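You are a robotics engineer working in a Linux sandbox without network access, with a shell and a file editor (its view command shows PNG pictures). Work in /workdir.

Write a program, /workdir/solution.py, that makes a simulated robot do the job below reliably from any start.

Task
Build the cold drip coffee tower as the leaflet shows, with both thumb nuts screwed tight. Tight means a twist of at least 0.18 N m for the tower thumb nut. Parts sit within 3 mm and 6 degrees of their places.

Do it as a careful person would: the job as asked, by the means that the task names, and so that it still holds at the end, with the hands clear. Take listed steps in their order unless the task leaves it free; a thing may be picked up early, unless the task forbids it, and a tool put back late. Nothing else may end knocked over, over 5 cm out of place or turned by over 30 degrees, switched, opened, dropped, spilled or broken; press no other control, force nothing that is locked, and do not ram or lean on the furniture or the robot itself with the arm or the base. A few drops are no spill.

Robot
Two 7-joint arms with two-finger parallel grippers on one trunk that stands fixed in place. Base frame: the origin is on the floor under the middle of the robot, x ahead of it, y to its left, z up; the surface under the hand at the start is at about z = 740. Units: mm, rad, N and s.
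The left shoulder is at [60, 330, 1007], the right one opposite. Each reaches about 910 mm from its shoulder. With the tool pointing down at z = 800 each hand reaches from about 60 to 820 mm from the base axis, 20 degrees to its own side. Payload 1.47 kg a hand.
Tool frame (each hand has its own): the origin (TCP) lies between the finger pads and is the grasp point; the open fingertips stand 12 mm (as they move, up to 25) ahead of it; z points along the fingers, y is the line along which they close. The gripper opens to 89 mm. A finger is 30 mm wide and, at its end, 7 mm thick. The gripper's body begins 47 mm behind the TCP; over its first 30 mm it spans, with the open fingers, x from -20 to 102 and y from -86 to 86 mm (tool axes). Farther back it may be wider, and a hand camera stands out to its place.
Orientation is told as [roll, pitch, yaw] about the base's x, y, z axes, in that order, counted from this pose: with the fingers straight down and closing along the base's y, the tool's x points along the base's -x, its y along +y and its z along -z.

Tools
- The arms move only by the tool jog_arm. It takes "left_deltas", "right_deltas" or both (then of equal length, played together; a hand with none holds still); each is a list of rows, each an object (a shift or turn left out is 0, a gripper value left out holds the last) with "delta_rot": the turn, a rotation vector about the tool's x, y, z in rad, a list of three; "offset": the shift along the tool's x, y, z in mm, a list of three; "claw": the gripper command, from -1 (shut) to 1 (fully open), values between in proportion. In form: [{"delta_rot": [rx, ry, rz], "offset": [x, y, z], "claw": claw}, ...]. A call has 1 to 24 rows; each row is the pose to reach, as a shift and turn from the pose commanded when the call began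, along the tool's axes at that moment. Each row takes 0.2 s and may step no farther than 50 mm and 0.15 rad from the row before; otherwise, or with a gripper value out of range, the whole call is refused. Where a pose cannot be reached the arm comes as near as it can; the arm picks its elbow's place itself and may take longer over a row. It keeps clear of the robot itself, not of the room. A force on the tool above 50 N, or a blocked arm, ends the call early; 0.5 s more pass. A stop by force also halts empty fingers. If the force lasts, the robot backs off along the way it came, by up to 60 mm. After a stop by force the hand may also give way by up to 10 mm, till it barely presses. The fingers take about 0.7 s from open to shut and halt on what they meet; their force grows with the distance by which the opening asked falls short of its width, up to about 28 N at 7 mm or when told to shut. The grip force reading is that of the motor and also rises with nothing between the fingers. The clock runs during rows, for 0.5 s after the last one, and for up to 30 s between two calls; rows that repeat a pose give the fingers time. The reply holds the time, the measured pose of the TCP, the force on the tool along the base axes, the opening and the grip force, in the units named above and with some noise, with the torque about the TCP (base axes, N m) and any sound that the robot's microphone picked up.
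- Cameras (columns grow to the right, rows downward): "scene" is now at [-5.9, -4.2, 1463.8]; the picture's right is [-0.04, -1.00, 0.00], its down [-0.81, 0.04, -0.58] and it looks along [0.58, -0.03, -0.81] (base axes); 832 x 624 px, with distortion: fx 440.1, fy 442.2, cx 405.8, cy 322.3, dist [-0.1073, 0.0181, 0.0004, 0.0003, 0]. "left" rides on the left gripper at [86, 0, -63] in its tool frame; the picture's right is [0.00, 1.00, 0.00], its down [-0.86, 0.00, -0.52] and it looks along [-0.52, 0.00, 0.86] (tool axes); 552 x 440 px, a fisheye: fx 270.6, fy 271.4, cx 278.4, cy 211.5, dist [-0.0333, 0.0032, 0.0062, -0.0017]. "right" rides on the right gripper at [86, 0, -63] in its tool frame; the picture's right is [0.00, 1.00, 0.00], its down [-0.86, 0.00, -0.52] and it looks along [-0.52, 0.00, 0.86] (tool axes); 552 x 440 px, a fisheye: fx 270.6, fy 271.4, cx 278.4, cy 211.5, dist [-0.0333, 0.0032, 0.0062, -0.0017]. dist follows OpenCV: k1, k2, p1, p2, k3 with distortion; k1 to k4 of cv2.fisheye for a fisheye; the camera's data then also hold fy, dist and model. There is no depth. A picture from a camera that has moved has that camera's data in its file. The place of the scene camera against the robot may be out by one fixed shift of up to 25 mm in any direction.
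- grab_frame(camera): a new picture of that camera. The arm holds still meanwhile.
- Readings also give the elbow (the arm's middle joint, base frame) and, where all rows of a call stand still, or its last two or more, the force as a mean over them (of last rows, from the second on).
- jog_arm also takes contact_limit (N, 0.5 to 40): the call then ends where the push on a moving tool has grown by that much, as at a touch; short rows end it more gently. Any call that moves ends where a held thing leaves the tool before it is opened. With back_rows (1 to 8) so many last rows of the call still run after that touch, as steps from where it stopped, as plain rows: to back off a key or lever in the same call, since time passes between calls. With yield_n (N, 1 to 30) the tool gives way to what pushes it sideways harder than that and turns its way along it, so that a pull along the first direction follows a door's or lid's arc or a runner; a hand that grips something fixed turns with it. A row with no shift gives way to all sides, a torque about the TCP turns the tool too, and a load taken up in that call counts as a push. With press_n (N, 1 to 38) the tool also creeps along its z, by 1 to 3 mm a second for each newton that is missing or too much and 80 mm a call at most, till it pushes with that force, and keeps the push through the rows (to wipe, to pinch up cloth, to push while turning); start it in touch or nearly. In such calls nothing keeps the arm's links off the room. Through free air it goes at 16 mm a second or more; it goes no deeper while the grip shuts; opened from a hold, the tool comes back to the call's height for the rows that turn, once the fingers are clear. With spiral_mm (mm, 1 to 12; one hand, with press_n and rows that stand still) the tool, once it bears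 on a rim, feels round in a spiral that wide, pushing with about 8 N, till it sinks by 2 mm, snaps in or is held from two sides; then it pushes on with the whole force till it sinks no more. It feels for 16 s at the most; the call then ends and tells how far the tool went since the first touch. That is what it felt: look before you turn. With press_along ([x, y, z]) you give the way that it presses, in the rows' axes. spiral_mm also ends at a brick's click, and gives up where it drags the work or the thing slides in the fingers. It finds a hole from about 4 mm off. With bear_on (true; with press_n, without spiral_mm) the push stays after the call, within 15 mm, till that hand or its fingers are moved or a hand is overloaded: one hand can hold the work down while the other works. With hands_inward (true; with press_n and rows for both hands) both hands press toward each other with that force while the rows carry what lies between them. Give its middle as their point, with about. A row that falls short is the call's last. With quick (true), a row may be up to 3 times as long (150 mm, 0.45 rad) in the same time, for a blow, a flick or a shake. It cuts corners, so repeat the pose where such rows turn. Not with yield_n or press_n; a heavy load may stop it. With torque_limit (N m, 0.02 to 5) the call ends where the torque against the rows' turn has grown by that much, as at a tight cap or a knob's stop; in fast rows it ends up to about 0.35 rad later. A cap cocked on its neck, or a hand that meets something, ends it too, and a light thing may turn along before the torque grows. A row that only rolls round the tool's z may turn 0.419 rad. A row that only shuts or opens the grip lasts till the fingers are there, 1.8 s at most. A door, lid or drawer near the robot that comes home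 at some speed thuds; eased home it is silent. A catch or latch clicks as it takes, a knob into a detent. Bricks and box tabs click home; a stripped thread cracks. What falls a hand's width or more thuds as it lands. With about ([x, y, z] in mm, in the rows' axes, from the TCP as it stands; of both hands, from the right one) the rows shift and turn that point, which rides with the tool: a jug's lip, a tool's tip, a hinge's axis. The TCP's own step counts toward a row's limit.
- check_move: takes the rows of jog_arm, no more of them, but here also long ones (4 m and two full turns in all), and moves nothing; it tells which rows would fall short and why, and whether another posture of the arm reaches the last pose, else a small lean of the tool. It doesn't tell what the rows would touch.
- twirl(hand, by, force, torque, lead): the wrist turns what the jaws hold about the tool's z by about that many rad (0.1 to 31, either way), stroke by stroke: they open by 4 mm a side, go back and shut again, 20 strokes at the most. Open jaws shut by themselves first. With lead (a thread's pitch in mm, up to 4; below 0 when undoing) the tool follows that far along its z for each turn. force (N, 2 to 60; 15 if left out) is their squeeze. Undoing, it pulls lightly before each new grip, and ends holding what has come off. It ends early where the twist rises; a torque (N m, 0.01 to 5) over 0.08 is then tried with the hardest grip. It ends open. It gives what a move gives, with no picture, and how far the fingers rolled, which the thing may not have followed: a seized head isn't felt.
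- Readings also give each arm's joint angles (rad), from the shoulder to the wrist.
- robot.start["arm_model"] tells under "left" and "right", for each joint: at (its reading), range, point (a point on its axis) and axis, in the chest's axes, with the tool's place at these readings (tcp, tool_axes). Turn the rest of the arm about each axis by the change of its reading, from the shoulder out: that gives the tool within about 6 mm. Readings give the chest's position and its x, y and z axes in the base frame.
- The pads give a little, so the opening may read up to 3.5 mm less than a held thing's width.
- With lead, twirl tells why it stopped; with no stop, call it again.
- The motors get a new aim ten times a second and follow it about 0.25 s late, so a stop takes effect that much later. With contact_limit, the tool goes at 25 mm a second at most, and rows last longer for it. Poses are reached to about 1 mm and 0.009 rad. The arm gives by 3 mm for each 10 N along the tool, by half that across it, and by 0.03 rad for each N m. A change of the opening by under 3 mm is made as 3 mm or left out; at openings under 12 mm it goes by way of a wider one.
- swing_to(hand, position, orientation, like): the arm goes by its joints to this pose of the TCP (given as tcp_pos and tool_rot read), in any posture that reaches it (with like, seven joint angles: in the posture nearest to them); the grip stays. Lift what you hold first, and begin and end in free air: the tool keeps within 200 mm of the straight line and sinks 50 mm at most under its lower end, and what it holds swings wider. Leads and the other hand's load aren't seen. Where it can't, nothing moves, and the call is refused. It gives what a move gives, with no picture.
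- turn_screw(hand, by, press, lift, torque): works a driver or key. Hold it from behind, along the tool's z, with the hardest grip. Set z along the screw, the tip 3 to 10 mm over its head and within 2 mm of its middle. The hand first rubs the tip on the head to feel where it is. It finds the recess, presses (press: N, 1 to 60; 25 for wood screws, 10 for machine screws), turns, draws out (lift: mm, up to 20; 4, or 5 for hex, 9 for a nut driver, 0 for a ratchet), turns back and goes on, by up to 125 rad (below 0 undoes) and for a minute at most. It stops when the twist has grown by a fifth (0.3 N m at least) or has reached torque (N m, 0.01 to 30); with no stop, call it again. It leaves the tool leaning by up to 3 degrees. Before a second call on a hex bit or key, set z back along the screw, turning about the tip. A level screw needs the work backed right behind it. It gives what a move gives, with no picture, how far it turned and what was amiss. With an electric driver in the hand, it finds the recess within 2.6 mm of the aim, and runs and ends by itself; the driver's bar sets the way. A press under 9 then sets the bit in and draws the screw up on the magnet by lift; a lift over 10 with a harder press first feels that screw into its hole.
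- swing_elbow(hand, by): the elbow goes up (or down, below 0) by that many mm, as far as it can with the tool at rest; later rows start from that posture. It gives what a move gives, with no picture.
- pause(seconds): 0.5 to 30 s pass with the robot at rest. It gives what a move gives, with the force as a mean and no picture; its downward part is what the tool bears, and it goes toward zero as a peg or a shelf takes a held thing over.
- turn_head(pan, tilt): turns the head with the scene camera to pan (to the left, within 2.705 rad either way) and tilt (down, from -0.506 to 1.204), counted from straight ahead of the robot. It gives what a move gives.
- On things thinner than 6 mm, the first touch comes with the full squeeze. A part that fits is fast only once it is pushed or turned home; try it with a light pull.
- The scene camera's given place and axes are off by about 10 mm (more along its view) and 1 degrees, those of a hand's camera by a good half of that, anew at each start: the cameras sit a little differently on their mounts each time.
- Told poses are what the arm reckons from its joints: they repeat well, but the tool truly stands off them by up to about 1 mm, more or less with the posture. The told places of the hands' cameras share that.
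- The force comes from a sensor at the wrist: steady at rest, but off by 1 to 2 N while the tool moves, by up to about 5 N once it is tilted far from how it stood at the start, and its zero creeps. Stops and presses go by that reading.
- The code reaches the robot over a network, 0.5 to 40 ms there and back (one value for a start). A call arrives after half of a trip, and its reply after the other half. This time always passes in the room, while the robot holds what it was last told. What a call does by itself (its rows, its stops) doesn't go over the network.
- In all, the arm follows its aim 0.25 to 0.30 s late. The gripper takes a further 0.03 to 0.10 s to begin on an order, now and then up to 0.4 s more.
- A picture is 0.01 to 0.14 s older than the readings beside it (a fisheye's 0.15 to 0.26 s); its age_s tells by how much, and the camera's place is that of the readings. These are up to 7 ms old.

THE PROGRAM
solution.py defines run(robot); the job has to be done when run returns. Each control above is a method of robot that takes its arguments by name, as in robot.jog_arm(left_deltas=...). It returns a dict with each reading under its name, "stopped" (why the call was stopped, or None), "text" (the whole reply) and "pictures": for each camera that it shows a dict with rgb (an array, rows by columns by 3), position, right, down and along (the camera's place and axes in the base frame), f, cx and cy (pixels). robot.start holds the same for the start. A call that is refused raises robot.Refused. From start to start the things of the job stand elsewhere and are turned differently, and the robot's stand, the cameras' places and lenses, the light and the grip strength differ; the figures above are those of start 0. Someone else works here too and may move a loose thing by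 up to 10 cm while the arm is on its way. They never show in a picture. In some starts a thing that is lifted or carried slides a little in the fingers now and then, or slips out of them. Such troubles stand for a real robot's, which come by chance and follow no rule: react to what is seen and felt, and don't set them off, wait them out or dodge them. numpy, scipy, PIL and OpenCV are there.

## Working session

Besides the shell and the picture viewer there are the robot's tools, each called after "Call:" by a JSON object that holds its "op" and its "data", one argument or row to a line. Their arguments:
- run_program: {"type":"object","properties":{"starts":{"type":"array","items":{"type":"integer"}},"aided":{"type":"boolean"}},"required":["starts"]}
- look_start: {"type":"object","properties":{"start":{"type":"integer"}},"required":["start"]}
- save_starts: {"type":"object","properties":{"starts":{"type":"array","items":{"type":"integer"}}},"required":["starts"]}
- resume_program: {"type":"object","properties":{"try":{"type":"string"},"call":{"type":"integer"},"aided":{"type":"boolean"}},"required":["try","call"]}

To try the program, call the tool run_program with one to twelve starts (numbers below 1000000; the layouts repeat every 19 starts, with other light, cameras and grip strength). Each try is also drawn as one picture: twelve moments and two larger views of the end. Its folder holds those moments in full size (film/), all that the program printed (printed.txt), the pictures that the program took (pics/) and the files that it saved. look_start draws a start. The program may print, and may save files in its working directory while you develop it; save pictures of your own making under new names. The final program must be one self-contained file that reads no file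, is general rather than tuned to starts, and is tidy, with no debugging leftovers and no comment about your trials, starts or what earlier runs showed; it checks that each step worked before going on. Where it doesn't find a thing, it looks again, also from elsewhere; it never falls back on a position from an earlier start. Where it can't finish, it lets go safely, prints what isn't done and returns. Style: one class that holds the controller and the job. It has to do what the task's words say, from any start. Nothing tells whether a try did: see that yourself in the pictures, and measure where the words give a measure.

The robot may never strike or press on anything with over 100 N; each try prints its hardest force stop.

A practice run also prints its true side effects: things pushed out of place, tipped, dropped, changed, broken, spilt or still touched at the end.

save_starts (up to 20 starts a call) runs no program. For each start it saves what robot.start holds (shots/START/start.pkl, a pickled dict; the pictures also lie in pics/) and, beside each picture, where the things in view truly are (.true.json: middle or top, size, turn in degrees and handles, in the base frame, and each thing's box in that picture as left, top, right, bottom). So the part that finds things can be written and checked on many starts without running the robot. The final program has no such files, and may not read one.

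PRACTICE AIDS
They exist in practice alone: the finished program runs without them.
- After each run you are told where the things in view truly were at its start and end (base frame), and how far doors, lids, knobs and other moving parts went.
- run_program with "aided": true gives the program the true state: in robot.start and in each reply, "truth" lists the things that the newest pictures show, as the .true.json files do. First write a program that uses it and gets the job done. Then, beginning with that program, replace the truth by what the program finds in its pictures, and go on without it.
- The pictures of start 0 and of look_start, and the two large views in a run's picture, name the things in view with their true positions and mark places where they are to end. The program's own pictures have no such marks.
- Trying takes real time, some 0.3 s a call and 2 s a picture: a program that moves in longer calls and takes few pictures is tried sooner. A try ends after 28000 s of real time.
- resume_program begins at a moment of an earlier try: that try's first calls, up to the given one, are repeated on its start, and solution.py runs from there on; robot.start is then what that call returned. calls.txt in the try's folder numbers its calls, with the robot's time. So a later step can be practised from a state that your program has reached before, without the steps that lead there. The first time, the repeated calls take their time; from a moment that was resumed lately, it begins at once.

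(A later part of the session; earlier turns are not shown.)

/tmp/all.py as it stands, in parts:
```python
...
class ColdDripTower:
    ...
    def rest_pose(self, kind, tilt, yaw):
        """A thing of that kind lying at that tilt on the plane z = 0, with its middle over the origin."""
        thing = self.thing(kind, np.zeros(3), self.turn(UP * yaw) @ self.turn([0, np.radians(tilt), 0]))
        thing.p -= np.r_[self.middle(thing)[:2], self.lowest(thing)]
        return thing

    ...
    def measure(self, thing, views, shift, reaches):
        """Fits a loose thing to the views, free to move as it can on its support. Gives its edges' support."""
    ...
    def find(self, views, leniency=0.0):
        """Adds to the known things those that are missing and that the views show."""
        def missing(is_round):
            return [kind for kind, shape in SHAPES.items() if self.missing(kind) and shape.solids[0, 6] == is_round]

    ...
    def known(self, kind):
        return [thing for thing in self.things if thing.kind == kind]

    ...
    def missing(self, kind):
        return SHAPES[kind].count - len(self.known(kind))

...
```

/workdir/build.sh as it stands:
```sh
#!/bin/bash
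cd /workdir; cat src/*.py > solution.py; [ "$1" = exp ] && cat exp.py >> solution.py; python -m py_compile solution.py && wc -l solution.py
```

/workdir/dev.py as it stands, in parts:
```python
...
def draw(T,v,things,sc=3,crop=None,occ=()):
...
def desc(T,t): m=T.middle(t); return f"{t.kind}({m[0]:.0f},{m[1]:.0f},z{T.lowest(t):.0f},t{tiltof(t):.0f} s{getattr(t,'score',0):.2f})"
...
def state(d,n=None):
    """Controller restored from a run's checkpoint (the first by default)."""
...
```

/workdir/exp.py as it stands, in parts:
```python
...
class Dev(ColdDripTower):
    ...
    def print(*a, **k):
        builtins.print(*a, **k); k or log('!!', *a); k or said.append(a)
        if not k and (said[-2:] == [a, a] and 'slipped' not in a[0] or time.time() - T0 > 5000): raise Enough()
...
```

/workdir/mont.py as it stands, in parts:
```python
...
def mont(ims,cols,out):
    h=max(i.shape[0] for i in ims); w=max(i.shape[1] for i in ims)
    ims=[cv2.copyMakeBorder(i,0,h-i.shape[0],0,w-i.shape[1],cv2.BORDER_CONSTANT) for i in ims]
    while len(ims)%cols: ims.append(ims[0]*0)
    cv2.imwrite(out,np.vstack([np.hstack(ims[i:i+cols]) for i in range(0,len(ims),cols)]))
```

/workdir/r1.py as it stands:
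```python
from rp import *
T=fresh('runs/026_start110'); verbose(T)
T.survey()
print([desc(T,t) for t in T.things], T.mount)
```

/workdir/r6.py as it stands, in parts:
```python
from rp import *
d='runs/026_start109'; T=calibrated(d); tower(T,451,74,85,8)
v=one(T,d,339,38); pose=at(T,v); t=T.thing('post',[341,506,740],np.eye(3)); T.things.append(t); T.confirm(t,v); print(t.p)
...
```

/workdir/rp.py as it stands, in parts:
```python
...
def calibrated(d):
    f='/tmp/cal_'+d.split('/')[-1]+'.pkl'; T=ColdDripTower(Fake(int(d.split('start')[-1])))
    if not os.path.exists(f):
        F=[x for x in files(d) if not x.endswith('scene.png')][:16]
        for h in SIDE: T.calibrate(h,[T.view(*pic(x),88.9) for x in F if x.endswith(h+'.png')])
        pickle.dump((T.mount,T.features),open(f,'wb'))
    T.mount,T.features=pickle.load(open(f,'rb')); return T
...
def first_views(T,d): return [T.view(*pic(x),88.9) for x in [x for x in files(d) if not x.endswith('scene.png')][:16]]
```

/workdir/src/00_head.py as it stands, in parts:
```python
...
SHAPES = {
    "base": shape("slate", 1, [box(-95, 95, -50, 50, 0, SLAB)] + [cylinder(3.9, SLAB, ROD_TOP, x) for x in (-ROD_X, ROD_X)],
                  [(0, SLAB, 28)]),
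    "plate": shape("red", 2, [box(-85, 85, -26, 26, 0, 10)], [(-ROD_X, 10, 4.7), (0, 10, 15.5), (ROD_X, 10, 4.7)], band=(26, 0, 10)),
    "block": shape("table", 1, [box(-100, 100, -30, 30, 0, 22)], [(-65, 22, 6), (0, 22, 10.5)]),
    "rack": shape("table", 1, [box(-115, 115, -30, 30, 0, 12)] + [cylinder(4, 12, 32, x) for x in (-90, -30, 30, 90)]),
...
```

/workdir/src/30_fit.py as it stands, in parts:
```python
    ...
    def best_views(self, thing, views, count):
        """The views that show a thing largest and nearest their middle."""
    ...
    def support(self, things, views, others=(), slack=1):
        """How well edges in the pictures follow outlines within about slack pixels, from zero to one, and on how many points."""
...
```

```bash
cd /workdir && export OMP_NUM_THREADS=1; pkill -f c1.py; (python r1.py 2>&1 | cut -c1-420 | grep -v "^ adopt 0.38\|^ adopt 0.45" > /tmp/r1.txt &) ; python - <<'E'
from rp import *
d='runs/026_start109'; T=calibrated(d); V=first_views(T,d); t0=time.time(); T.find(V); print(time.time()-t0,[desc(T,t) for t in T.things if t.kind in('nozzle','flask')],[k for k in SHAPES if T.missing(k)])
E
sleep 45; cat /tmp/r1.txt
```

```text
34.383628606796265 ['flask(498,-202,z740,t90 s0.38)', 'nozzle(501,-82,z740,t90 s0.36)'] []
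sweep left 8
sweep right 8
 adopt 0.3 beaker(495,212,z739,t0 s0.33)* post(617,272,z750,t90 s0.26) beaker(871,625,z740,t89 s0.22) post(657,-166,z748,t92 s0.22) post(635,-74,z748,t88 s0.21) post(573,192,z748,t92 s0.20) post(682,-160,z749,t92 s0.20) post(822,149,z739,t89 s0.19) post(591,273,z749,t92 s0.18) post(603,185,z748,t93 s0.16) post(563,490,z740,t90 s0.15) post(943,487,z739,t91 s0.15) post(664,-66,z747,t93 s0.14) post(947,530,z740,t0 s0.13
sweep left 8
sweep right 8
 adopt 0.3 post(826,-432,z751,t92 s0.38) post(826,-432,z750,t92 s0.37) post(816,-388,z752,t90 s0.36) post(616,271,z749,t92 s0.29)* post(658,-167,z747,t86 s0.24) post(940,507,z738,t92 s0.21) post(682,-160,z748,t88 s0.20) post(821,148,z740,t90 s0.20) post(575,191,z748,t93 s0.20) post(604,184,z748,t88 s0.19) post(942,486,z738,t92 s0.18) post(591,272,z748,t93 s0.17) post(872,-407,z739,t89 s0.16) post(637,-73,z749,t89 s0.
['plate(665,-115,z740,t0 s0.69)', 'base(711,58,z740,t0 s0.62)', 'block(527,-187,z740,t0 s0.58)', 'plate(600,235,z740,t0 s0.52)', 'rack(690,281,z740,t0 s0.52)', 'spreader(472,-395,z740,t0 s0.73)', 'nozzle(479,-20,z740,t0 s0.63)', 'nut(476,151,z740,t0 s0.61)', 'nut(572,362,z740,t0 s0.59)', 'post(793,153,z740,t0 s0.57)', 'lid(519,-254,z762,t0 s0.54)', 'basket(412,31,z740,t0 s0.51)', 'post(510,393,z740,t0 s0.51)', 'post(
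```

```bash
cd /workdir && ./build.sh exp && python -c "
import ast;ast.parse(open('solution.py').read())" && cat dry.py | head -30
```

```text
2058 solution.py
from dev import *
class Dry(ColdDripTower):
    def pick(s,p):
        p.part.p,p.part.R=p.stance.p,p.stance.R; s.load=Record(hand=p.hand,thing=p.part,p=p.grasp.p,R=p.grasp.R,width=p.grasp.width)
        if s.tilt(p.part)>5 or p.place[2]<850 and p.part.kind not in('beaker','funnel','post') or abs(p.grasp.tilt)>.5 and p.part.kind!='post': s.say(f"{p.part.kind}(t{s.tilt(p.part):.0f} {np.degrees(p.pick[4]):.0f}>{np.degrees(p.place[4]):.0f})")
    def say(s,x): s.out.append(x)
    def insert(s,p,seat): pass
    def centre(s,seat): pass
    def let_go(s): s.load=None
    def tighten(s,p): return True
    def draw_back(s,*a): pass
    def sits(s,*a): return 1
    def park(s,h): pass
    def set_down(s,spots):
        spot=list(spots)[0]; part=s.load.thing; part.p,part.R=spot.p.copy(),spot.R.copy(); s.load=None; s.last=part; s.say(f"down{s.tilt(spot):.0f}")
    def survey(s,*a):
        t=getattr(s,'last',None)
        if t is not None and t not in s.things:
            a=s.tilt(t); r=s.rest_pose(t.kind,0 if a<80 or t.kind in('funnel','spreader') and a<100 else 180 if a>170 else 83 if t.kind=='basket' else 90,np.arctan2(t.R[1,2],t.R[0,2])); r.p+=np.r_[s.middle(t)[:2],s.table]; s.things.append(r); s.last=None
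    def drag_base(s):
        for pull in s.pulls()[:12]:
            if s.plan_pull(pull) and all(s.relocate(t,keep_off=pull.swept) for t in pull.blockers): break
        else: raise Trouble('no pull')
        e=pull.swept[-1]; s.tower[0].p,s.tower[0].R=e.p,e.R; s.say('drag')
    def rake(s,plate):
        p=s.plan_rake(plate)
        if p: plate.p=plate.p+(p.end-p.start)[:3]*.85; s.say('rake')
        return bool(p)
def dry(T):
    T.__class__=Dry; T.out=[]
```

Call:
{"op": "run_program", "data": {
  "starts": [109,110,118,119,120,122,123,125,126,127,132,134],
  "aided": true
}}

```text
start 109: the program ran to its end; ended at 1381 s after 532 calls; force stops 0; side effects: none; picture: runs/027_start109/film.png
truly, at the start (base frame, mm): drip tower base middle [452.0, 74.0, 842.0], turned 85.0 degrees; coffee beaker middle [325.0, 240.0, 767.0], turned 79.0 degrees; beaker funnel middle [278.0, 374.0, 747.0], turned -175.0 degrees; amber filter cup middle [297.0, -40.0, 761.0], turned -143.0 degrees; mesh basket middle [314.0, -266.0, 758.0], turned 54.0 degrees; spreader lid middle [382.0, -393.0, 748.0], turned 156.0 degrees; brass drip nozzle middle [499.0, -83.0, 759.0], turned -101.0 degrees; blue water flask middle [496.0, -204.0, 766.0], turned 91.0 degrees; wooden flask lid middle [408.0, -221.0, 775.0], turned -100.0 degrees; tower post middle [341.0, 506.0, 777.0], turned 76.0 degrees; tower post middle [405.0, 429.0, 787.0], turned -13.0 degrees; tower post middle [318.0, 430.0, 777.0], turned -81.0 degrees; tower post middle [453.0, 270.0, 777.0], turned -70.0 degrees; tower plate middle [433.0, 461.0, 745.0], turned -98.0 degrees; tower plate middle [576.0, -202.0, 745.0], turned -94.0 degrees; tower thumb nut middle [462.0, 244.0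, 747.0], turned -151.0 degrees
truly, at the end (base frame, mm): drip tower base middle [452.0, 74.0, 842.0], turned 85.0 degrees; coffee beaker middle [452.0, 74.0, 783.0], turned 74.0 degrees; beaker funnel middle [452.0, 74.0, 812.0], turned -174.0 degrees; amber filter cup middle [452.0, 75.0, 860.0], turned -147.0 degrees; mesh basket middle [453.0, 75.0, 872.0], turned 50.0 degrees; spreader lid middle [453.0, 75.0, 893.0], turned 152.0 degrees; brass drip nozzle middle [452.0, 75.0, 930.0], turned -127.0 degrees; blue water flask middle [453.0, 74.0, 966.0], turned 97.0 degrees; wooden flask lid middle [452.0, 74.0, 1004.0], turned -104.0 degrees; tower post middle [458.0, 140.0, 884.0], turned 70.0 degrees; tower post middle [446.0, 8.0, 799.0], turned -26.0 degrees; tower post middle [447.0, 8.0, 884.0], turned -88.0 degrees; tower post middle [457.0, 140.0, 799.0], turned -86.0 degrees; tower plate middle [453.0, 74.0, 842.0], turned -95.0 degrees; tower plate middle [452.0, 75.0, 927.0], turned -95.0 degrees; tower thumb nut middle [457.0, 140.0, 939.0], turned -175.0 degrees
bea fun Setback: the fingers missed the funnel
fun pos pos pla cup bas spr pos pos pla nut nut noz fla Setback: the tower is no longer where it was
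fla lid The tower is built and both nuts are tight.

start 110: the program ran to its end; ended at 759 s after 375 calls; force stops 0; side effects: drip cup is still touched; picture: runs/027_start110/film.png
truly, at the start (base frame, mm): drip tower base middle [712.0, 57.0, 842.0], turned -178.0 degrees; coffee beaker middle [496.0, 212.0, 767.0], turned 170.0 degrees; beaker funnel middle [456.0, 487.0, 747.0], turned -72.0 degrees; amber filter cup middle [548.0, 43.0, 761.0], turned -94.0 degrees; mesh basket middle [413.0, 30.0, 758.0], turned -83.0 degrees; spreader lid middle [473.0, -395.0, 748.0], turned 152.0 degrees; brass drip nozzle middle [481.0, -21.0, 756.0], turned -8.0 degrees; blue water flask middle [609.0, -413.0, 771.0], turned 170.0 degrees; wooden flask lid middle [520.0, -255.0, 775.0], turned -96.0 degrees; tower post middle [556.0, 458.0, 777.0], turned 163.0 degrees; tower post middle [794.0, 152.0, 777.0], turned 58.0 degrees; tower post middle [510.0, 393.0, 777.0], turned 84.0 degrees; tower post middle [611.0, 272.0, 760.0], turned 168.0 degrees; tower plate middle [600.0, 235.0, 745.0], turned -98.0 degrees; tower plate middle [666.0, -116.0, 745.0], turned 104.0 degrees; tower thumb nut middle [572.0, 362.0, 747.0], turned 170.0 degrees
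truly, at the end (base frame, mm): drip tower base middle [576.0, 58.0, 842.0], turned -179.0 degrees; coffee beaker middle [576.0, 59.0, 783.0], turned 177.0 degrees; beaker funnel middle [576.0, 60.0, 812.0], turned -70.0 degrees; amber filter cup middle [578.0, 58.0, 887.0], turned -92.0 degrees; mesh basket middle [413.0, 30.0, 758.0], turned -83.0 degrees; spreader lid middle [473.0, -395.0, 748.0], turned 152.0 degrees; brass drip nozzle middle [440.0, -60.0, 756.0], turned -7.0 degrees; blue water flask middle [609.0, -413.0, 771.0], turned 170.0 degrees; wooden flask lid middle [520.0, -255.0, 775.0], turned -96.0 degrees; tower post middle [510.0, 57.0, 800.0], turned 177.0 degrees; tower post middle [794.0, 152.0, 777.0], turned 58.0 degrees; tower post middle [614.0, 50.0, 857.0], turned 79.0 degrees; tower plate middle [576.0, 58.0, 842.0], turned -179.0 degrees; tower plate middle [666.0, -116.0, 745.0], turned 104.0 degrees; tower thumb nut middle [572.0, 362.0, 747.0], turned 170.0 degrees; tower thumb nut middle [476.0, 150.0, 747.0], turned 98.0 degrees
bea fun pos pos pla cup Setback: the cup met something over its seat
cup Setback: the cup met something over its seat

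start 118: the program ran to its end; ended at 1391 s after 517 calls; force stops 0; side effects: none; picture: runs/027_start118/film.png
truly, at the start (base frame, mm): drip tower base middle [510.0, 4.0, 842.0], turned -90.0 degrees; coffee beaker middle [353.0, 40.0, 767.0], turned 147.0 degrees; beaker funnel middle [461.0, 403.0, 747.0], turned 84.0 degrees; amber filter cup middle [617.0, 17.0, 761.0], turned -85.0 degrees; mesh basket middle [392.0, -84.0, 758.0], turned -20.0 degrees; spreader lid middle [350.0, -367.0, 748.0], turned 138.0 degrees; brass drip nozzle middle [412.0, -445.0, 756.0], turned 23.0 degrees; blue water flask middle [364.0, -259.0, 771.0], turned -37.0 degrees; wooden flask lid middle [495.0, -331.0, 775.0], turned -76.0 degrees; tower post middle [586.0, 284.0, 750.0], turned -89.0 degrees; tower post middle [433.0, 202.0, 777.0], turned 38.0 degrees; tower post middle [431.0, 27.0, 777.0], turned -46.0 degrees; tower post middle [594.0, 72.0, 777.0], turned -131.0 degrees; tower plate middle [520.0, 249.0, 745.0], turned -78.0 degrees; tower plate middle [596.0, -282.0, 745.0], turned 81.0 degrees; tower thumb nut middle [326.0, 241.0, 747.0], turned 31.0 degrees
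truly, at the end (base frame, mm): drip tower base middle [510.0, 4.0, 842.0], turned -90.0 degrees; coffee beaker middle [510.0, 4.0, 783.0], turned 148.0 degrees; beaker funnel middle [509.0, 4.0, 812.0], turned 84.0 degrees; amber filter cup middle [511.0, 4.0, 860.0], turned -96.0 degrees; mesh basket middle [511.0, 5.0, 872.0], turned -20.0 degrees; spreader lid middle [511.0, 5.0, 893.0], turned 137.0 degrees; brass drip nozzle middle [510.0, 4.0, 930.0], turned 24.0 degrees; blue water flask middle [510.0, 5.0, 966.0], turned -36.0 degrees; wooden flask lid middle [510.0, 4.0, 1004.0], turned -76.0 degrees; tower post middle [510.0, 70.0, 884.0], turned -74.0 degrees; tower post middle [511.0, -62.0, 799.0], turned -63.0 degrees; tower post middle [510.0, -62.0, 884.0], turned -25.0 degrees; tower post middle [510.0, 70.0, 799.0], turned -143.0 degrees; tower plate middle [510.0, 4.0, 927.0], turned -90.0 degrees; tower plate middle [511.0, 4.0, 842.0], turned 90.0 degrees; tower thumb nut middle [511.0, -62.0, 939.0], turned 19.0 degrees
bea fun pos pos pla cup bas Setback: the fingers missed the basket
bas Setback: the basket slipped out of the fingers
bas spr pos pos pla nut nut noz fla lid The tower is built and both nuts are tight.

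start 119: the program ran to its end; ended at 1407 s after 538 calls; force stops 0; side effects: none; picture: runs/027_start119/film.png
truly, at the start (base frame, mm): drip tower base middle [685.0, 16.0, 842.0], turned -128.0 degrees; coffee beaker middle [558.0, 214.0, 767.0], turned 50.0 degrees; beaker funnel middle [537.0, 67.0, 747.0], turned -86.0 degrees; amber filter cup middle [483.0, -471.0, 761.0], turned 83.0 degrees; mesh basket middle [459.0, -180.0, 758.0], turned -176.0 degrees; spreader lid middle [465.0, -345.0, 748.0], turned 81.0 degrees; brass drip nozzle middle [507.0, -22.0, 756.0], turned 128.0 degrees; blue water flask middle [672.0, -272.0, 781.0], turned -168.0 degrees; wooden flask lid middle [555.0, -332.0, 775.0], turned -89.0 degrees; tower post middle [395.0, 318.0, 777.0], turned 164.0 degrees; tower post middle [754.0, 190.0, 777.0], turned 16.0 degrees; tower post middle [649.0, 201.0, 750.0], turned 93.0 degrees; tower post middle [532.0, 479.0, 787.0], turned 144.0 degrees; tower plate middle [520.0, 458.0, 745.0], turned 79.0 degrees; tower plate middle [675.0, -343.0, 745.0], turned -88.0 degrees; tower thumb nut middle [483.0, 234.0, 747.0], turned 84.0 degrees
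truly, at the end (base frame, mm): drip tower base middle [568.0, -54.0, 842.0], turned -150.0 degrees; coffee beaker middle [567.0, -54.0, 783.0], turned 46.0 degrees; beaker funnel middle [568.0, -55.0, 812.0], turned -91.0 degrees; amber filter cup middle [568.0, -55.0, 860.0], turned 79.0 degrees; mesh basket middle [569.0, -55.0, 872.0], turned 179.0 degrees; spreader lid middle [569.0, -55.0, 893.0], turned 76.0 degrees; brass drip nozzle middle [568.0, -55.0, 930.0], turned 125.0 degrees; blue water flask middle [568.0, -55.0, 966.0], turned -172.0 degrees; wooden flask lid middle [568.0, -54.0, 1004.0], turned -93.0 degrees; tower post middle [625.0, -21.0, 799.0], turned -122.0 degrees; tower post middle [511.0, -87.0, 884.0], turned 9.0 degrees; tower post middle [625.0, -22.0, 884.0], turned 18.0 degrees; tower post middle [511.0, -87.0, 799.0], turned -177.0 degrees; tower plate middle [568.0, -55.0, 842.0], turned 30.0 degrees; tower plate middle [568.0, -55.0, 927.0], turned -150.0 degrees; tower thumb nut middle [625.0, -22.0, 939.0], turned 65.0 degrees
bea fun pos pos pla cup bas spr pos pos pla nut nut noz fla lid The tower is built and both nuts are tight.

start 120: the program ran to its end; ended at 1543 s after 571 calls; force stops 0; side effects: none; picture: runs/027_start120/film.png
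truly, at the start (base frame, mm): drip tower base middle [579.0, -117.0, 842.0], turned 0.0 degrees; coffee beaker middle [772.0, -67.0, 767.0], turned -39.0 degrees; beaker funnel middle [542.0, 100.0, 747.0], turned 137.0 degrees; amber filter cup middle [607.0, -224.0, 761.0], turned -36.0 degrees; mesh basket middle [658.0, -314.0, 758.0], turned 6.0 degrees; spreader lid middle [525.0, -335.0, 748.0], turned 3.0 degrees; brass drip nozzle middle [471.0, -552.0, 756.0], turned -31.0 degrees; blue water flask middle [717.0, -427.0, 781.0], turned 74.0 degrees; wooden flask lid middle [611.0, -528.0, 775.0], turned -92.0 degrees; tower post middle [488.0, 71.0, 777.0], turned 87.0 degrees; tower post middle [691.0, 256.0, 777.0], turned 28.0 degrees; tower post middle [499.0, -3.0, 777.0], turned 43.0 degrees; tower post middle [502.0, 200.0, 777.0], turned -130.0 degrees; tower plate middle [635.0, 42.0, 745.0], turned -97.0 degrees; tower plate middle [706.0, -461.0, 745.0], turned -83.0 degrees; tower thumb nut middle [559.0, 203.0, 747.0], turned 151.0 degrees
truly, at the end (base frame, mm): drip tower base middle [579.0, -117.0, 842.0], turned 0.0 degrees; coffee beaker middle [579.0, -116.0, 783.0], turned -12.0 degrees; beaker funnel middle [580.0, -115.0, 812.0], turned 136.0 degrees; amber filter cup middle [579.0, -117.0, 860.0], turned -24.0 degrees; mesh basket middle [579.0, -116.0, 872.0], turned 8.0 degrees; spreader lid middle [579.0, -117.0, 893.0], turned 3.0 degrees; brass drip nozzle middle [580.0, -117.0, 930.0], turned -154.0 degrees; blue water flask middle [579.0, -117.0, 966.0], turned 75.0 degrees; wooden flask lid middle [579.0, -117.0, 1004.0], turned -92.0 degrees; tower post middle [646.0, -116.0, 799.0], turned 80.0 degrees; tower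 post middle [645.0, -116.0, 884.0], turned 51.0 degrees; tower post middle [513.0, -117.0, 799.0], turned 44.0 degrees; tower post middle [513.0, -118.0, 884.0], turned -123.0 degrees; tower plate middle [580.0, -116.0, 842.0], turned 180.0 degrees; tower plate middle [579.0, -117.0, 927.0], turned 1.0 degrees; tower thumb nut middle [513.0, -117.0, 939.0], turned 134.0 degrees
bea fun pos pos pla cup bas spr pos pos pla nut nut noz Setback: the nozzle slipped out of the fingers
noz fla lid The tower is built and both nuts are tight.

start 122: the program ran to its end; ended at 1334 s after 493 calls; force stops 0; side effects: none; picture: runs/027_start122/film.png
truly, at the start (base frame, mm): drip tower base middle [641.0, 102.0, 842.0], turned 89.0 degrees; coffee beaker middle [429.0, 435.0, 767.0], turned 45.0 degrees; beaker funnel middle [395.0, 146.0, 747.0], turned -81.0 degrees; amber filter cup middle [499.0, 75.0, 761.0], turned 79.0 degrees; mesh basket middle [360.0, -235.0, 758.0], turned -21.0 degrees; spreader lid middle [456.0, -419.0, 748.0], turned 96.0 degrees; brass drip nozzle middle [600.0, -358.0, 756.0], turned -126.0 degrees; blue water flask middle [557.0, -209.0, 770.0], turned -131.0 degrees; wooden flask lid middle [456.0, -273.0, 775.0], turned -107.0 degrees; tower post middle [384.0, 297.0, 777.0], turned -149.0 degrees; tower post middle [343.0, 210.0, 777.0], turned 127.0 degrees; tower post middle [581.0, 278.0, 777.0], turned 102.0 degrees; tower post middle [392.0, 75.0, 777.0], turned -21.0 degrees; tower plate middle [501.0, 214.0, 745.0], turned -74.0 degrees; tower plate middle [616.0, -154.0, 745.0], turned 82.0 degrees; tower thumb nut middle [733.0, 301.0, 747.0], turned -100.0 degrees
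truly, at the end (base frame, mm): drip tower base middle [641.0, 102.0, 842.0], turned 89.0 degrees; coffee beaker middle [641.0, 103.0, 783.0], turned 45.0 degrees; beaker funnel middle [640.0, 103.0, 812.0], turned -84.0 degrees; amber filter cup middle [640.0, 104.0, 860.0], turned 79.0 degrees; mesh basket middle [640.0, 104.0, 872.0], turned -23.0 degrees; spreader lid middle [640.0, 104.0, 893.0], turned 73.0 degrees; brass drip nozzle middle [639.0, 103.0, 930.0], turned -122.0 degrees; blue water flask middle [537.0, -203.0, 770.0], turned -156.0 degrees; wooden flask lid middle [456.0, -273.0, 775.0], turned -107.0 degrees; tower post middle [641.0, 168.0, 799.0], turned -69.0 degrees; tower post middle [639.0, 37.0, 884.0], turned 124.0 degrees; tower post middle [641.0, 169.0, 884.0], turned 98.0 degrees; tower post middle [639.0, 36.0, 799.0], turned -101.0 degrees; tower plate middle [640.0, 103.0, 842.0], turned -91.0 degrees; tower plate middle [640.0, 103.0, 927.0], turned 89.0 degrees; tower thumb nut middle [640.0, 36.0, 939.0], turned -120.0 degrees
bea fun Setback: the funnel slipped out of the fingers
fun pos pos pla cup bas spr pos pos pla Setback: the flask is no longer where it was
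pla nut nut noz fla Setback: the flask is no longer where it was

start 123: the program ran to its end; ended at 1293 s after 482 calls; force stops 0; side effects: none; picture: runs/027_start123/film.png
truly, at the start (base frame, mm): drip tower base middle [439.0, -158.0, 842.0], turned 34.0 degrees; coffee beaker middle [571.0, 357.0, 767.0], turned -81.0 degrees; beaker funnel middle [450.0, 323.0, 747.0], turned 95.0 degrees; amber filter cup middle [641.0, -117.0, 761.0], turned -33.0 degrees; mesh basket middle [599.0, -491.0, 758.0], turned 79.0 degrees; spreader lid middle [351.0, -536.0, 748.0], turned 162.0 degrees; brass drip nozzle middle [617.0, -6.0, 756.0], turned -135.0 degrees; blue water flask middle [345.0, -325.0, 771.0], turned 171.0 degrees; wooden flask lid middle [490.0, -438.0, 775.0], turned -90.0 degrees; tower post middle [456.0, 24.0, 777.0], turned -149.0 degrees; tower post middle [639.0, 179.0, 777.0], turned 6.0 degrees; tower post middle [611.0, 49.0, 777.0], turned -40.0 degrees; tower post middle [443.0, 142.0, 760.0], turned -54.0 degrees; tower plate middle [468.0, 163.0, 745.0], turned -99.0 degrees; tower plate middle [591.0, -323.0, 745.0], turned 91.0 degrees; tower thumb nut middle [659.0, 251.0, 747.0], turned -37.0 degrees
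truly, at the end (base frame, mm): drip tower base middle [439.0, -158.0, 842.0], turned 34.0 degrees; coffee beaker middle [438.0, -158.0, 783.0], turned -81.0 degrees; beaker funnel middle [438.0, -157.0, 812.0], turned 95.0 degrees; amber filter cup middle [439.0, -157.0, 860.0], turned -33.0 degrees; mesh basket middle [440.0, -157.0, 872.0], turned 80.0 degrees; spreader lid middle [439.0, -158.0, 893.0], turned 161.0 degrees; brass drip nozzle middle [439.0, -157.0, 930.0], turned -138.0 degrees; blue water flask middle [440.0, -157.0, 966.0], turned 170.0 degrees; wooden flask lid middle [440.0, -158.0, 1004.0], turned -90.0 degrees; tower post middle [494.0, -121.0, 884.0], turned 131.0 degrees; tower post middle [494.0, -120.0, 799.0], turned 4.0 degrees; tower post middle [384.0, -194.0, 799.0], turned -18.0 degrees; tower post middle [384.0, -194.0, 884.0], turned -43.0 degrees; tower plate middle [439.0, -158.0, 927.0], turned -147.0 degrees; tower plate middle [440.0, -157.0, 842.0], turned 34.0 degrees; tower thumb nut middle [384.0, -194.0, 939.0], turned -56.0 degrees
bea fun pos Setback: the post slipped out of the fingers
pos pos pla cup bas spr pos pos pla nut nut noz fla lid The tower is built and both nuts are tight.

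start 125: the program ran to its end; ended at 1388 s after 534 calls; force stops 0; side effects: none; picture: runs/027_start125/film.png
truly, at the start (base frame, mm): drip tower base middle [482.0, 121.0, 842.0], turned 14.0 degrees; coffee beaker middle [316.0, 181.0, 767.0], turned -72.0 degrees; beaker funnel middle [472.0, 464.0, 747.0], turned -70.0 degrees; amber filter cup middle [472.0, -18.0, 761.0], turned 4.0 degrees; mesh basket middle [335.0, -414.0, 758.0], turned -170.0 degrees; spreader lid middle [333.0, -282.0, 748.0], turned -116.0 degrees; brass drip nozzle middle [347.0, -218.0, 754.0], turned 24.0 degrees; blue water flask middle [365.0, -17.0, 771.0], turned 131.0 degrees; wooden flask lid middle [460.0, -237.0, 775.0], turned -103.0 degrees; tower post middle [341.0, 406.0, 777.0], turned -120.0 degrees; tower post middle [624.0, 373.0, 750.0], turned -86.0 degrees; tower post middle [528.0, 267.0, 789.0], turned 114.0 degrees; tower post middle [336.0, 102.0, 777.0], turned -112.0 degrees; tower plate middle [375.0, 287.0, 745.0], turned -15.0 degrees; tower plate middle [580.0, -295.0, 745.0], turned -93.0 degrees; tower thumb nut middle [654.0, 321.0, 747.0], turned -171.0 degrees
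truly, at the end (base frame, mm): drip tower base middle [482.0, 121.0, 842.0], turned 13.0 degrees; coffee beaker middle [482.0, 122.0, 783.0], turned -71.0 degrees; beaker funnel middle [481.0, 122.0, 812.0], turned -67.0 degrees; amber filter cup middle [482.0, 121.0, 860.0], turned 6.0 degrees; mesh basket middle [482.0, 121.0, 872.0], turned -167.0 degrees; spreader lid middle [482.0, 120.0, 893.0], turned -114.0 degrees; brass drip nozzle middle [483.0, 120.0, 930.0], turned 26.0 degrees; blue water flask middle [483.0, 120.0, 966.0], turned 133.0 degrees; wooden flask lid middle [483.0, 120.0, 1004.0], turned -101.0 degrees; tower post middle [547.0, 135.0, 884.0], turned 133.0 degrees; tower post middle [418.0, 105.0, 799.0], turned 106.0 degrees; tower post middle [418.0, 105.0, 884.0], turned -110.0 degrees; tower plate middle [483.0, 121.0, 927.0], turned 13.0 degrees; tower plate middle [483.0, 121.0, 842.0], turned -167.0 degrees; tower thumb nut middle [418.0, 105.0, 939.0], turned 174.0 degrees; tower thumb nut middle [547.0, 136.0, 939.0], turned -154.0 degrees
bea fun pos pos pla cup bas spr pos pos pla nut nut noz fla lid The tower is built and both nuts are tight.

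start 126: the program ran to its end; ended at 1132 s after 414 calls; force stops 0; side effects: none; picture: runs/027_start126/film.png
truly, at the start (base frame, mm): drip tower base middle [622.0, 53.0, 842.0], turned -86.0 degrees; coffee beaker middle [470.0, 55.0, 767.0], turned 173.0 degrees; beaker funnel middle [399.0, 148.0, 747.0], turned -66.0 degrees; amber filter cup middle [505.0, -60.0, 761.0], turned -39.0 degrees; mesh basket middle [434.0, -384.0, 758.0], turned 96.0 degrees; spreader lid middle [374.0, -261.0, 748.0], turned -16.0 degrees; brass drip nozzle middle [376.0, 0.0, 756.0], turned -17.0 degrees; blue water flask middle [719.0, -312.0, 771.0], turned -100.0 degrees; wooden flask lid middle [538.0, -286.0, 775.0], turned -62.0 degrees; tower post middle [540.0, 439.0, 777.0], turned 117.0 degrees; tower post middle [490.0, 297.0, 777.0], turned 158.0 degrees; tower post middle [719.0, 218.0, 777.0], turned -107.0 degrees; tower post middle [474.0, 157.0, 777.0], turned -179.0 degrees; tower plate middle [544.0, 257.0, 745.0], turned -97.0 degrees; tower plate middle [678.0, -159.0, 745.0], turned -86.0 degrees; tower thumb nut middle [742.0, 392.0, 747.0], turned -26.0 degrees
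truly, at the end (base frame, mm): drip tower base middle [622.0, 53.0, 842.0], turned -87.0 degrees; coffee beaker middle [623.0, 53.0, 783.0], turned 177.0 degrees; beaker funnel middle [622.0, 54.0, 812.0], turned -51.0 degrees; amber filter cup middle [623.0, 53.0, 860.0], turned -36.0 degrees; mesh basket middle [623.0, 54.0, 872.0], turned 100.0 degrees; spreader lid middle [623.0, 55.0, 893.0], turned -13.0 degrees; brass drip nozzle middle [623.0, 55.0, 930.0], turned -14.0 degrees; blue water flask middle [622.0, 54.0, 966.0], turned -98.0 degrees; wooden flask lid middle [622.0, 54.0, 1004.0], turned -81.0 degrees; tower post middle [618.0, 120.0, 799.0], turned 167.0 degrees; tower post middle [619.0, 119.0, 884.0], turned 164.0 degrees; tower post middle [626.0, -13.0, 884.0], turned -104.0 degrees; tower post middle [626.0, -13.0, 799.0], turned 94.0 degrees; tower plate middle [623.0, 53.0, 842.0], turned -87.0 degrees; tower plate middle [623.0, 54.0, 927.0], turned -87.0 degrees; tower thumb nut middle [626.0, -13.0, 939.0], turned -38.0 degrees
bea fun pos pos pla cup bas spr pos pos pla nut nut noz fla lid The tower is built and both nuts are tight.

start 127: the program ran to its end; ended at 1146 s after 435 calls; force stops 0; side effects: none; picture: runs/027_start127/film.png
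truly, at the start (base frame, mm): drip tower base middle [531.0, 26.0, 842.0], turned -97.0 degrees; coffee beaker middle [405.0, 420.0, 767.0], turned 126.0 degrees; beaker funnel middle [682.0, 36.0, 747.0], turned -66.0 degrees; amber filter cup middle [392.0, -294.0, 761.0], turned 125.0 degrees; mesh basket middle [604.0, -135.0, 758.0], turned 145.0 degrees; spreader lid middle [399.0, -55.0, 748.0], turned 108.0 degrees; brass drip nozzle middle [509.0, -481.0, 756.0], turned -40.0 degrees; blue water flask middle [500.0, -211.0, 770.0], turned -176.0 degrees; wooden flask lid middle [478.0, -404.0, 775.0], turned -94.0 degrees; tower post middle [687.0, 125.0, 777.0], turned -69.0 degrees; tower post middle [699.0, 161.0, 777.0], turned 89.0 degrees; tower post middle [626.0, 243.0, 789.0], turned -117.0 degrees; tower post middle [707.0, -132.0, 777.0], turned -79.0 degrees; tower plate middle [420.0, 232.0, 745.0], turned -123.0 degrees; tower plate middle [646.0, -431.0, 745.0], turned -78.0 degrees; tower thumb nut middle [549.0, 250.0, 747.0], turned 97.0 degrees
truly, at the end (base frame, mm): drip tower base middle [531.0, 26.0, 842.0], turned -97.0 degrees; coffee beaker middle [532.0, 26.0, 783.0], turned 129.0 degrees; beaker funnel middle [532.0, 26.0, 812.0], turned -62.0 degrees; amber filter cup middle [532.0, 26.0, 860.0], turned 127.0 degrees; mesh basket middle [532.0, 26.0, 872.0], turned 149.0 degrees; spreader lid middle [532.0, 27.0, 893.0], turned 111.0 degrees; brass drip nozzle middle [532.0, 26.0, 930.0], turned -37.0 degrees; blue water flask middle [531.0, 26.0, 966.0], turned -176.0 degrees; wooden flask lid middle [532.0, 27.0, 1004.0], turned -91.0 degrees; tower post middle [523.0, -40.0, 884.0], turned -66.0 degrees; tower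 post middle [540.0, 91.0, 799.0], turned 48.0 degrees; tower post middle [523.0, -39.0, 799.0], turned -128.0 degrees; tower post middle [540.0, 92.0, 884.0], turned -76.0 degrees; tower plate middle [532.0, 27.0, 842.0], turned -97.0 degrees; tower plate middle [531.0, 27.0, 927.0], turned -98.0 degrees; tower thumb nut middle [523.0, -39.0, 939.0], turned 85.0 degrees
bea fun pos pos pla cup bas spr pos pos pla nut nut noz fla lid The tower is built and both nuts are tight.

start 132: the program ran to its end; ended at 1619 s after 630 calls; force stops 0; side effects: none; picture: runs/027_start132/film.png
truly, at the start (base frame, mm): drip tower base middle [636.0, -18.0, 842.0], turned -87.0 degrees; coffee beaker middle [608.0, 233.0, 767.0], turned -31.0 degrees; beaker funnel middle [527.0, -27.0, 747.0], turned -142.0 degrees; amber filter cup middle [504.0, -118.0, 761.0], turned 142.0 degrees; mesh basket middle [462.0, -283.0, 758.0], turned -26.0 degrees; spreader lid middle [572.0, -518.0, 748.0], turned -105.0 degrees; brass drip nozzle middle [809.0, -120.0, 766.0], turned -89.0 degrees; blue water flask middle [731.0, -262.0, 781.0], turned -86.0 degrees; wooden flask lid middle [591.0, -379.0, 775.0], turned -75.0 degrees; tower post middle [469.0, 249.0, 777.0], turned -32.0 degrees; tower post middle [485.0, 203.0, 777.0], turned -10.0 degrees; tower post middle [546.0, 16.0, 777.0], turned -176.0 degrees; tower post middle [692.0, 386.0, 777.0], turned -112.0 degrees; tower plate middle [791.0, -87.0, 745.0], turned -93.0 degrees; tower plate middle [713.0, -344.0, 745.0], turned -115.0 degrees; tower thumb nut middle [594.0, 119.0, 747.0], turned 36.0 degrees
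truly, at the end (base frame, mm): drip tower base middle [635.0, -18.0, 842.0], turned -87.0 degrees; coffee beaker middle [635.0, -18.0, 783.0], turned -29.0 degrees; beaker funnel middle [636.0, -18.0, 812.0], turned -138.0 degrees; amber filter cup middle [635.0, -19.0, 860.0], turned 144.0 degrees; mesh basket middle [635.0, -18.0, 872.0], turned -20.0 degrees; spreader lid middle [635.0, -18.0, 893.0], turned -102.0 degrees; brass drip nozzle middle [636.0, -18.0, 930.0], turned -99.0 degrees; blue water flask middle [636.0, -18.0, 966.0], turned -84.0 degrees; wooden flask lid middle [636.0, -18.0, 1004.0], turned -71.0 degrees; tower post middle [631.0, 48.0, 799.0], turned 50.0 degrees; tower post middle [639.0, -83.0, 799.0], turned -141.0 degrees; tower post middle [638.0, -84.0, 884.0], turned -173.0 degrees; tower post middle [632.0, 48.0, 884.0], turned -109.0 degrees; tower plate middle [636.0, -18.0, 927.0], turned -87.0 degrees; tower plate middle [636.0, -18.0, 842.0], turned -87.0 degrees; tower thumb nut middle [639.0, -84.0, 939.0], turned 19.0 degrees
bea fun pos pos pla cup bas Setback: the fingers missed the basket
bas spr pos pos pla nut nut noz fla lid The tower is built and both nuts are tight.

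start 134: the program ran to its end; ended at 1414 s after 561 calls; force stops 0; side effects: none; picture: runs/027_start134/film.png
truly, at the start (base frame, mm): drip tower base middle [610.0, -150.0, 842.0], turned -90.0 degrees; coffee beaker middle [741.0, -90.0, 767.0], turned 9.0 degrees; beaker funnel middle [833.0, 97.0, 747.0], turned 129.0 degrees; amber filter cup middle [457.0, -496.0, 761.0], turned 77.0 degrees; mesh basket middle [423.0, -407.0, 758.0], turned -177.0 degrees; spreader lid middle [495.0, -635.0, 748.0], turned 69.0 degrees; brass drip nozzle middle [487.0, -293.0, 756.0], turned 12.0 degrees; blue water flask middle [483.0, -203.0, 771.0], turned 39.0 degrees; wooden flask lid middle [574.0, -482.0, 775.0], turned -85.0 degrees; tower post middle [557.0, 59.0, 787.0], turned -153.0 degrees; tower post middle [509.0, -6.0, 777.0], turned -65.0 degrees; tower post middle [440.0, 7.0, 777.0], turned 72.0 degrees; tower post middle [392.0, 216.0, 777.0], turned -94.0 degrees; tower plate middle [563.0, 125.0, 745.0], turned -91.0 degrees; tower plate middle [673.0, -507.0, 745.0], turned -107.0 degrees; tower thumb nut middle [462.0, 262.0, 747.0], turned 75.0 degrees
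truly, at the end (base frame, mm): drip tower base middle [609.0, -151.0, 842.0], turned -90.0 degrees; coffee beaker middle [610.0, -151.0, 783.0], turned 160.0 degrees; beaker funnel middle [609.0, -151.0, 812.0], turned 118.0 degrees; amber filter cup middle [610.0, -150.0, 860.0], turned 77.0 degrees; mesh basket middle [610.0, -151.0, 872.0], turned -176.0 degrees; spreader lid middle [609.0, -151.0, 893.0], turned 68.0 degrees; brass drip nozzle middle [609.0, -151.0, 930.0], turned 14.0 degrees; blue water flask middle [609.0, -151.0, 966.0], turned 39.0 degrees; wooden flask lid middle [609.0, -151.0, 1004.0], turned -84.0 degrees; tower post middle [610.0, -217.0, 799.0], turned -154.0 degrees; tower post middle [610.0, -217.0, 884.0], turned -64.0 degrees; tower post middle [609.0, -85.0, 799.0], turned 141.0 degrees; tower post middle [609.0, -84.0, 884.0], turned -93.0 degrees; tower plate middle [610.0, -150.0, 842.0], turned -90.0 degrees; tower plate middle [610.0, -151.0, 927.0], turned -90.0 degrees; tower thumb nut middle [609.0, -85.0, 939.0], turned 58.0 degrees
bea Setback: the fingers missed the beaker
bea Setback: there is no free way for the right hand
Setback: the right arm fell short of a pose
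fun pos pos pla cup bas spr pos pos pla nut nut noz fla lid The tower is built and both nuts are tight.
```

```bash
cd /workdir; grep -n "^found\|^truth\|^pick\|^!!\|^== " runs/027_start110/log.txt | cut -c1-900 | sed 's/  */ /g' | awk '{print substr($0,1,($0 ~ /found/ && n++<2)?900:130)}'
```

```text
5:== clear 4
6:== survey 4
80:truth lid[520.0, -255.0, 775.0]t0 post[611.0, 272.0, 760.0]t90
81:found plate[ 665. -115.2 740. ]t0.0s0.71 base[710.9 58.7 740. ]t0.0s0.66 block[ 526.7 -186.6 740. ]t0.0s0.59 plate[599.3 235.4 740. ]t0.0s0.57 rack[689.3 281. 740. ]t0.0s0.52 spreader[ 471.7 -395.1 740. ]t0.0s0.74 nozzle[479.3 -20. 740. ]t0.0s0.65 nut[572.1 362.2 740. ]t0.0s0.65 nut[475.8 150.8 740. ]t0.0s0.62 post[792.9 153.4 740. ]t0.0s0.56 post[509.8 393.2 740. ]t0.0s0.56 funnel[456.4 487. 740. ]t0.0s0.55 post[555.7 458.5 740. ]t0.0s0.55 lid[ 518.8 -254. 762. ]t0.0s0.53 basket[412.1 30.6 740. ]t0.0s0.51 flask[ 608.1 -413.1 740. ]t0.0s0.46 cup[547.9 44. 740. ]t0.0s0.45 beaker[495.3 211.9 740. ]t0.0s0.34 post[ 667.4 -202.5 759.8]t90.0s0.30 missing [] 740.0
82:== beaker 16 0 call 76 real 349
84:pick left nozzle[479.3 -20. 740. ]t0.0 tilt 0 grasp [ 0. 0. 44.9] open 56 pick [479.28 -20. 784.91 2.36 0. -0. ] place [440. -6
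112:pick left cup[547.9 44. 740. ]t0.0 tilt 0 grasp [ 0. 0. 45.5] open 66 pick [547.88 44. 785.45 2.75 0. 0. ] place [440. 300. 78
152:== survey 126
190:truth lid[520.0, -255.0, 775.0]t0 post[611.0, 272.0, 760.0]t90
191:found plate[ 664.9 -115.1 740. ]t0.0s0.71 base[575.1 58.8 740. ]t0.0s0.66 block[ 526.2 -186.5 740. ]t0.0s0.59 plate[599.5 235.5 740. ]t0.0s0.57 rack[689.2 280.9 740. ]t0.0s0.52 spreader[ 471.9 -395.1 740. ]t0.0s0.74 nozzle[438.2 -59.5 740. ]t0.0s0.65 nut[572.2 362.6 740. ]t0.0s0.65 nut[475.7 150.8 740. ]t0.0s0.62 post[793.3 153.4 740. ]t0.0s0.56 post[509.9 393.4 740. ]t0.0s0.56 funnel[456.2 487.6 740. ]t0.0s0.55 post[555.4 458.9 740. ]t0.0s0.55 lid[ 518.6 -253.7 762. ]t0.0s0.53 basket[412.3 30.5 740. ]t0.0s0.51 flask[ 607.8 -412.9 740. ]t0.0s0.46 cup[440.8 301.1 740. ]t0.0s0.45 beaker[495.1 212.2 740. ]t0.0s0.34 post[ 666.4 -203.3 759.8]t90.0s0.30 missing [] 740.0
193:pick left beaker[495.1 212.2 740. ]t0.0 tilt 0 grasp [ 0. 0. 57.5] open 72 pick [495.09 212.18 797.45 2.55 -0. -0. ] place [57
257:== funnel 65 0 call 204 real 689
259:pick left funnel[456.2 487.6 740. ]t0.0 tilt 0 grasp [ 0. 0. 30.7] open 72 pick [456.18 487.6 770.65 2.55 0. -0. ] place [577.
290:== post 22 -66.0 call 224 real 732
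292:pick left post[555.4 458.9 740. ]t0.0 tilt 35 grasp [28.5 0. 70.8] open 38 pick [571.31 465.49 814.39 3.53 0.61 -0. ] place [5
331:== post 22 66.0 call 250 real 820
333:pick left post[509.9 393.4 740. ]t0.0 tilt 35 grasp [28.5 0. 70.8] open 38 pick [526.78 396.75 814.39 3.34 0.61 -0. ] place [6
373:== plate 97 0 call 277 real 928
375:pick left plate[599.5 235.5 740. ]t0.0 tilt 0 grasp [-15. 0. 25.] open 70 pick [601.71 250.33 765.01 4.57 0. -0. ] place [591.
417:== cup 99 0 call 305 real 1018
419:pick left cup[440.8 301.1 740. ]t0.0 tilt 0 grasp [ 0. 0. 45.5] open 66 pick [440.77 301.09 785.45 2.75 0. -0. ] place [576.31
435:!! Setback: the cup met something over its seat
436:== clear 316
454:== survey 328
492:truth beaker[576.0, 59.0, 783.0]t0 funnel[576.0, 60.0, 812.0]t0 lid[520.0, -255.0, 775.0]t0 post[511.0, 57.0, 800.0]t0 post[64
493:found plate[ 665. -115.2 740. ]t0.0s0.71 base[575.3 58.8 740. ]t0.0s0.66 block[ 526.6 -186.7 740. ]t0.0s0.59 rack[689.1 281.1 
494:== cup 99 0 call 364 real 1138
496:pick left cup[439.9 240.3 740. ]t0.0 tilt 0 grasp [ 0. 0. 45.5] open 66 pick [439.91 240.32 785.45 2.75 0. 0. ] place [575.28 
512:!! Setback: the cup met something over its seat
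```

```bash
cd /workdir && grep -n "flask\|^!!\|^== [sc]" runs/027_start122/log.txt | sed 's/  */ /g' | sed -E 's/^([0-9]+:(found|truth)).*(flask[^ ]* *[^ ]* *[^ ]* *[^ ]*).*/\1 \3/' | cut -c1-200
```

```text
5:== clear 4
6:== survey 4
43:truth flask[557.0, -209.0, 770.0]t73 lid[456.0,
44:found flask[ 527.7 -198.6 762.1]t72.4s0.48
91:!! Setback: the funnel slipped out of the fingers
92:== clear 69
96:== survey 72
136:truth flask[557.0, -209.0, 770.0]t73 lid[456.0,
137:found flask[ 527.6 -198.6 762.1]t72.4s0.48
294:== cup 99 0 call 208 real 764
366:== spreader 145 0 call 251 real 869
486:!! Setback: the flask is no longer where it was
487:== clear 326
490:== survey 328
528:truth flask[557.0, -209.0, 770.0]t73 lid[456.0,
529:found flask[ 527.9 -198.4 762.
545:?? MOVED blue water flask [ 557. -209. 770.] -> [ 537. -203. 770.] t34 call 375
718:== flask 195 0 call 489 real 3150
720:pick right flask[ 527.9 -198.4 762. ]t72.1 tilt -35 grasp [-21.1 0. 56.9] open 72 pick [ 576.7 -213.48 794.64 2.84 0.65 -0. ] place [624.87 98.97 993.67 3.51 -0.61 -0. ]
724: confirm flask[ 529.6 -197.2 761.8]t71.9 s0.04 n121
725: confirm flask[ 515.6 -184.5 762.2]t72.4 s0.12 n62
726:!! Setback: the flask is no longer where it was
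```

```bash
cd /workdir && export OMP_NUM_THREADS=1; cat > r10.py <<'E'
from rp import *
d='runs/027_start110'; T=state(d,76); V=first_views(T,d)
ph=T.known('post')[-1]; T.things.remove(ph)
best=[]
for yaw in np.arange(0,3.14,0.1):
    t=T.rest_pose('post',90,yaw); t.p+=[611,272,750]; t.score=T.measure(t,V,4.0,(4,3,2)); best.append(t)
t=max(best,key=lambda t:t.score); print(desc(T,t),t.R[:,2],desc(T,ph),ph.R[:,2])
ims=[]
for x in (t,ph):
    B=T.best_views(x,V,7)
    print([np.round(T.support([x],[v],T.things),2) for v in B])
    ims+=[draw(T,v,[x],3,260) for v in B[:6]]
mont(ims,6,'pics/m.png')
E
python r10.py
```

```text
post(615,272,z750,t90 s0.26) [ 0.15  0.99 -0.01] post(658,-166,z750,t90 s0.30) [-0.25  0.97  0.  ]
[array([ 0.2, 72. ]), array([ 0.45, 71.  ]), array([ 0.19, 71.  ]), array([ 0.18, 72.  ]), array([ 0.16, 71.  ]), array([ 0.27, 71.  ]), array([ 0.4, 71. ])]
[array([ 0.04, 52.  ]), array([ 0.3, 71. ]), array([ 0.44, 52.  ]), array([ 0.34, 72.  ]), array([ 0.21, 61.  ]), array([ 0.21, 72.  ]), array([ 0.04, 72.  ])]
```

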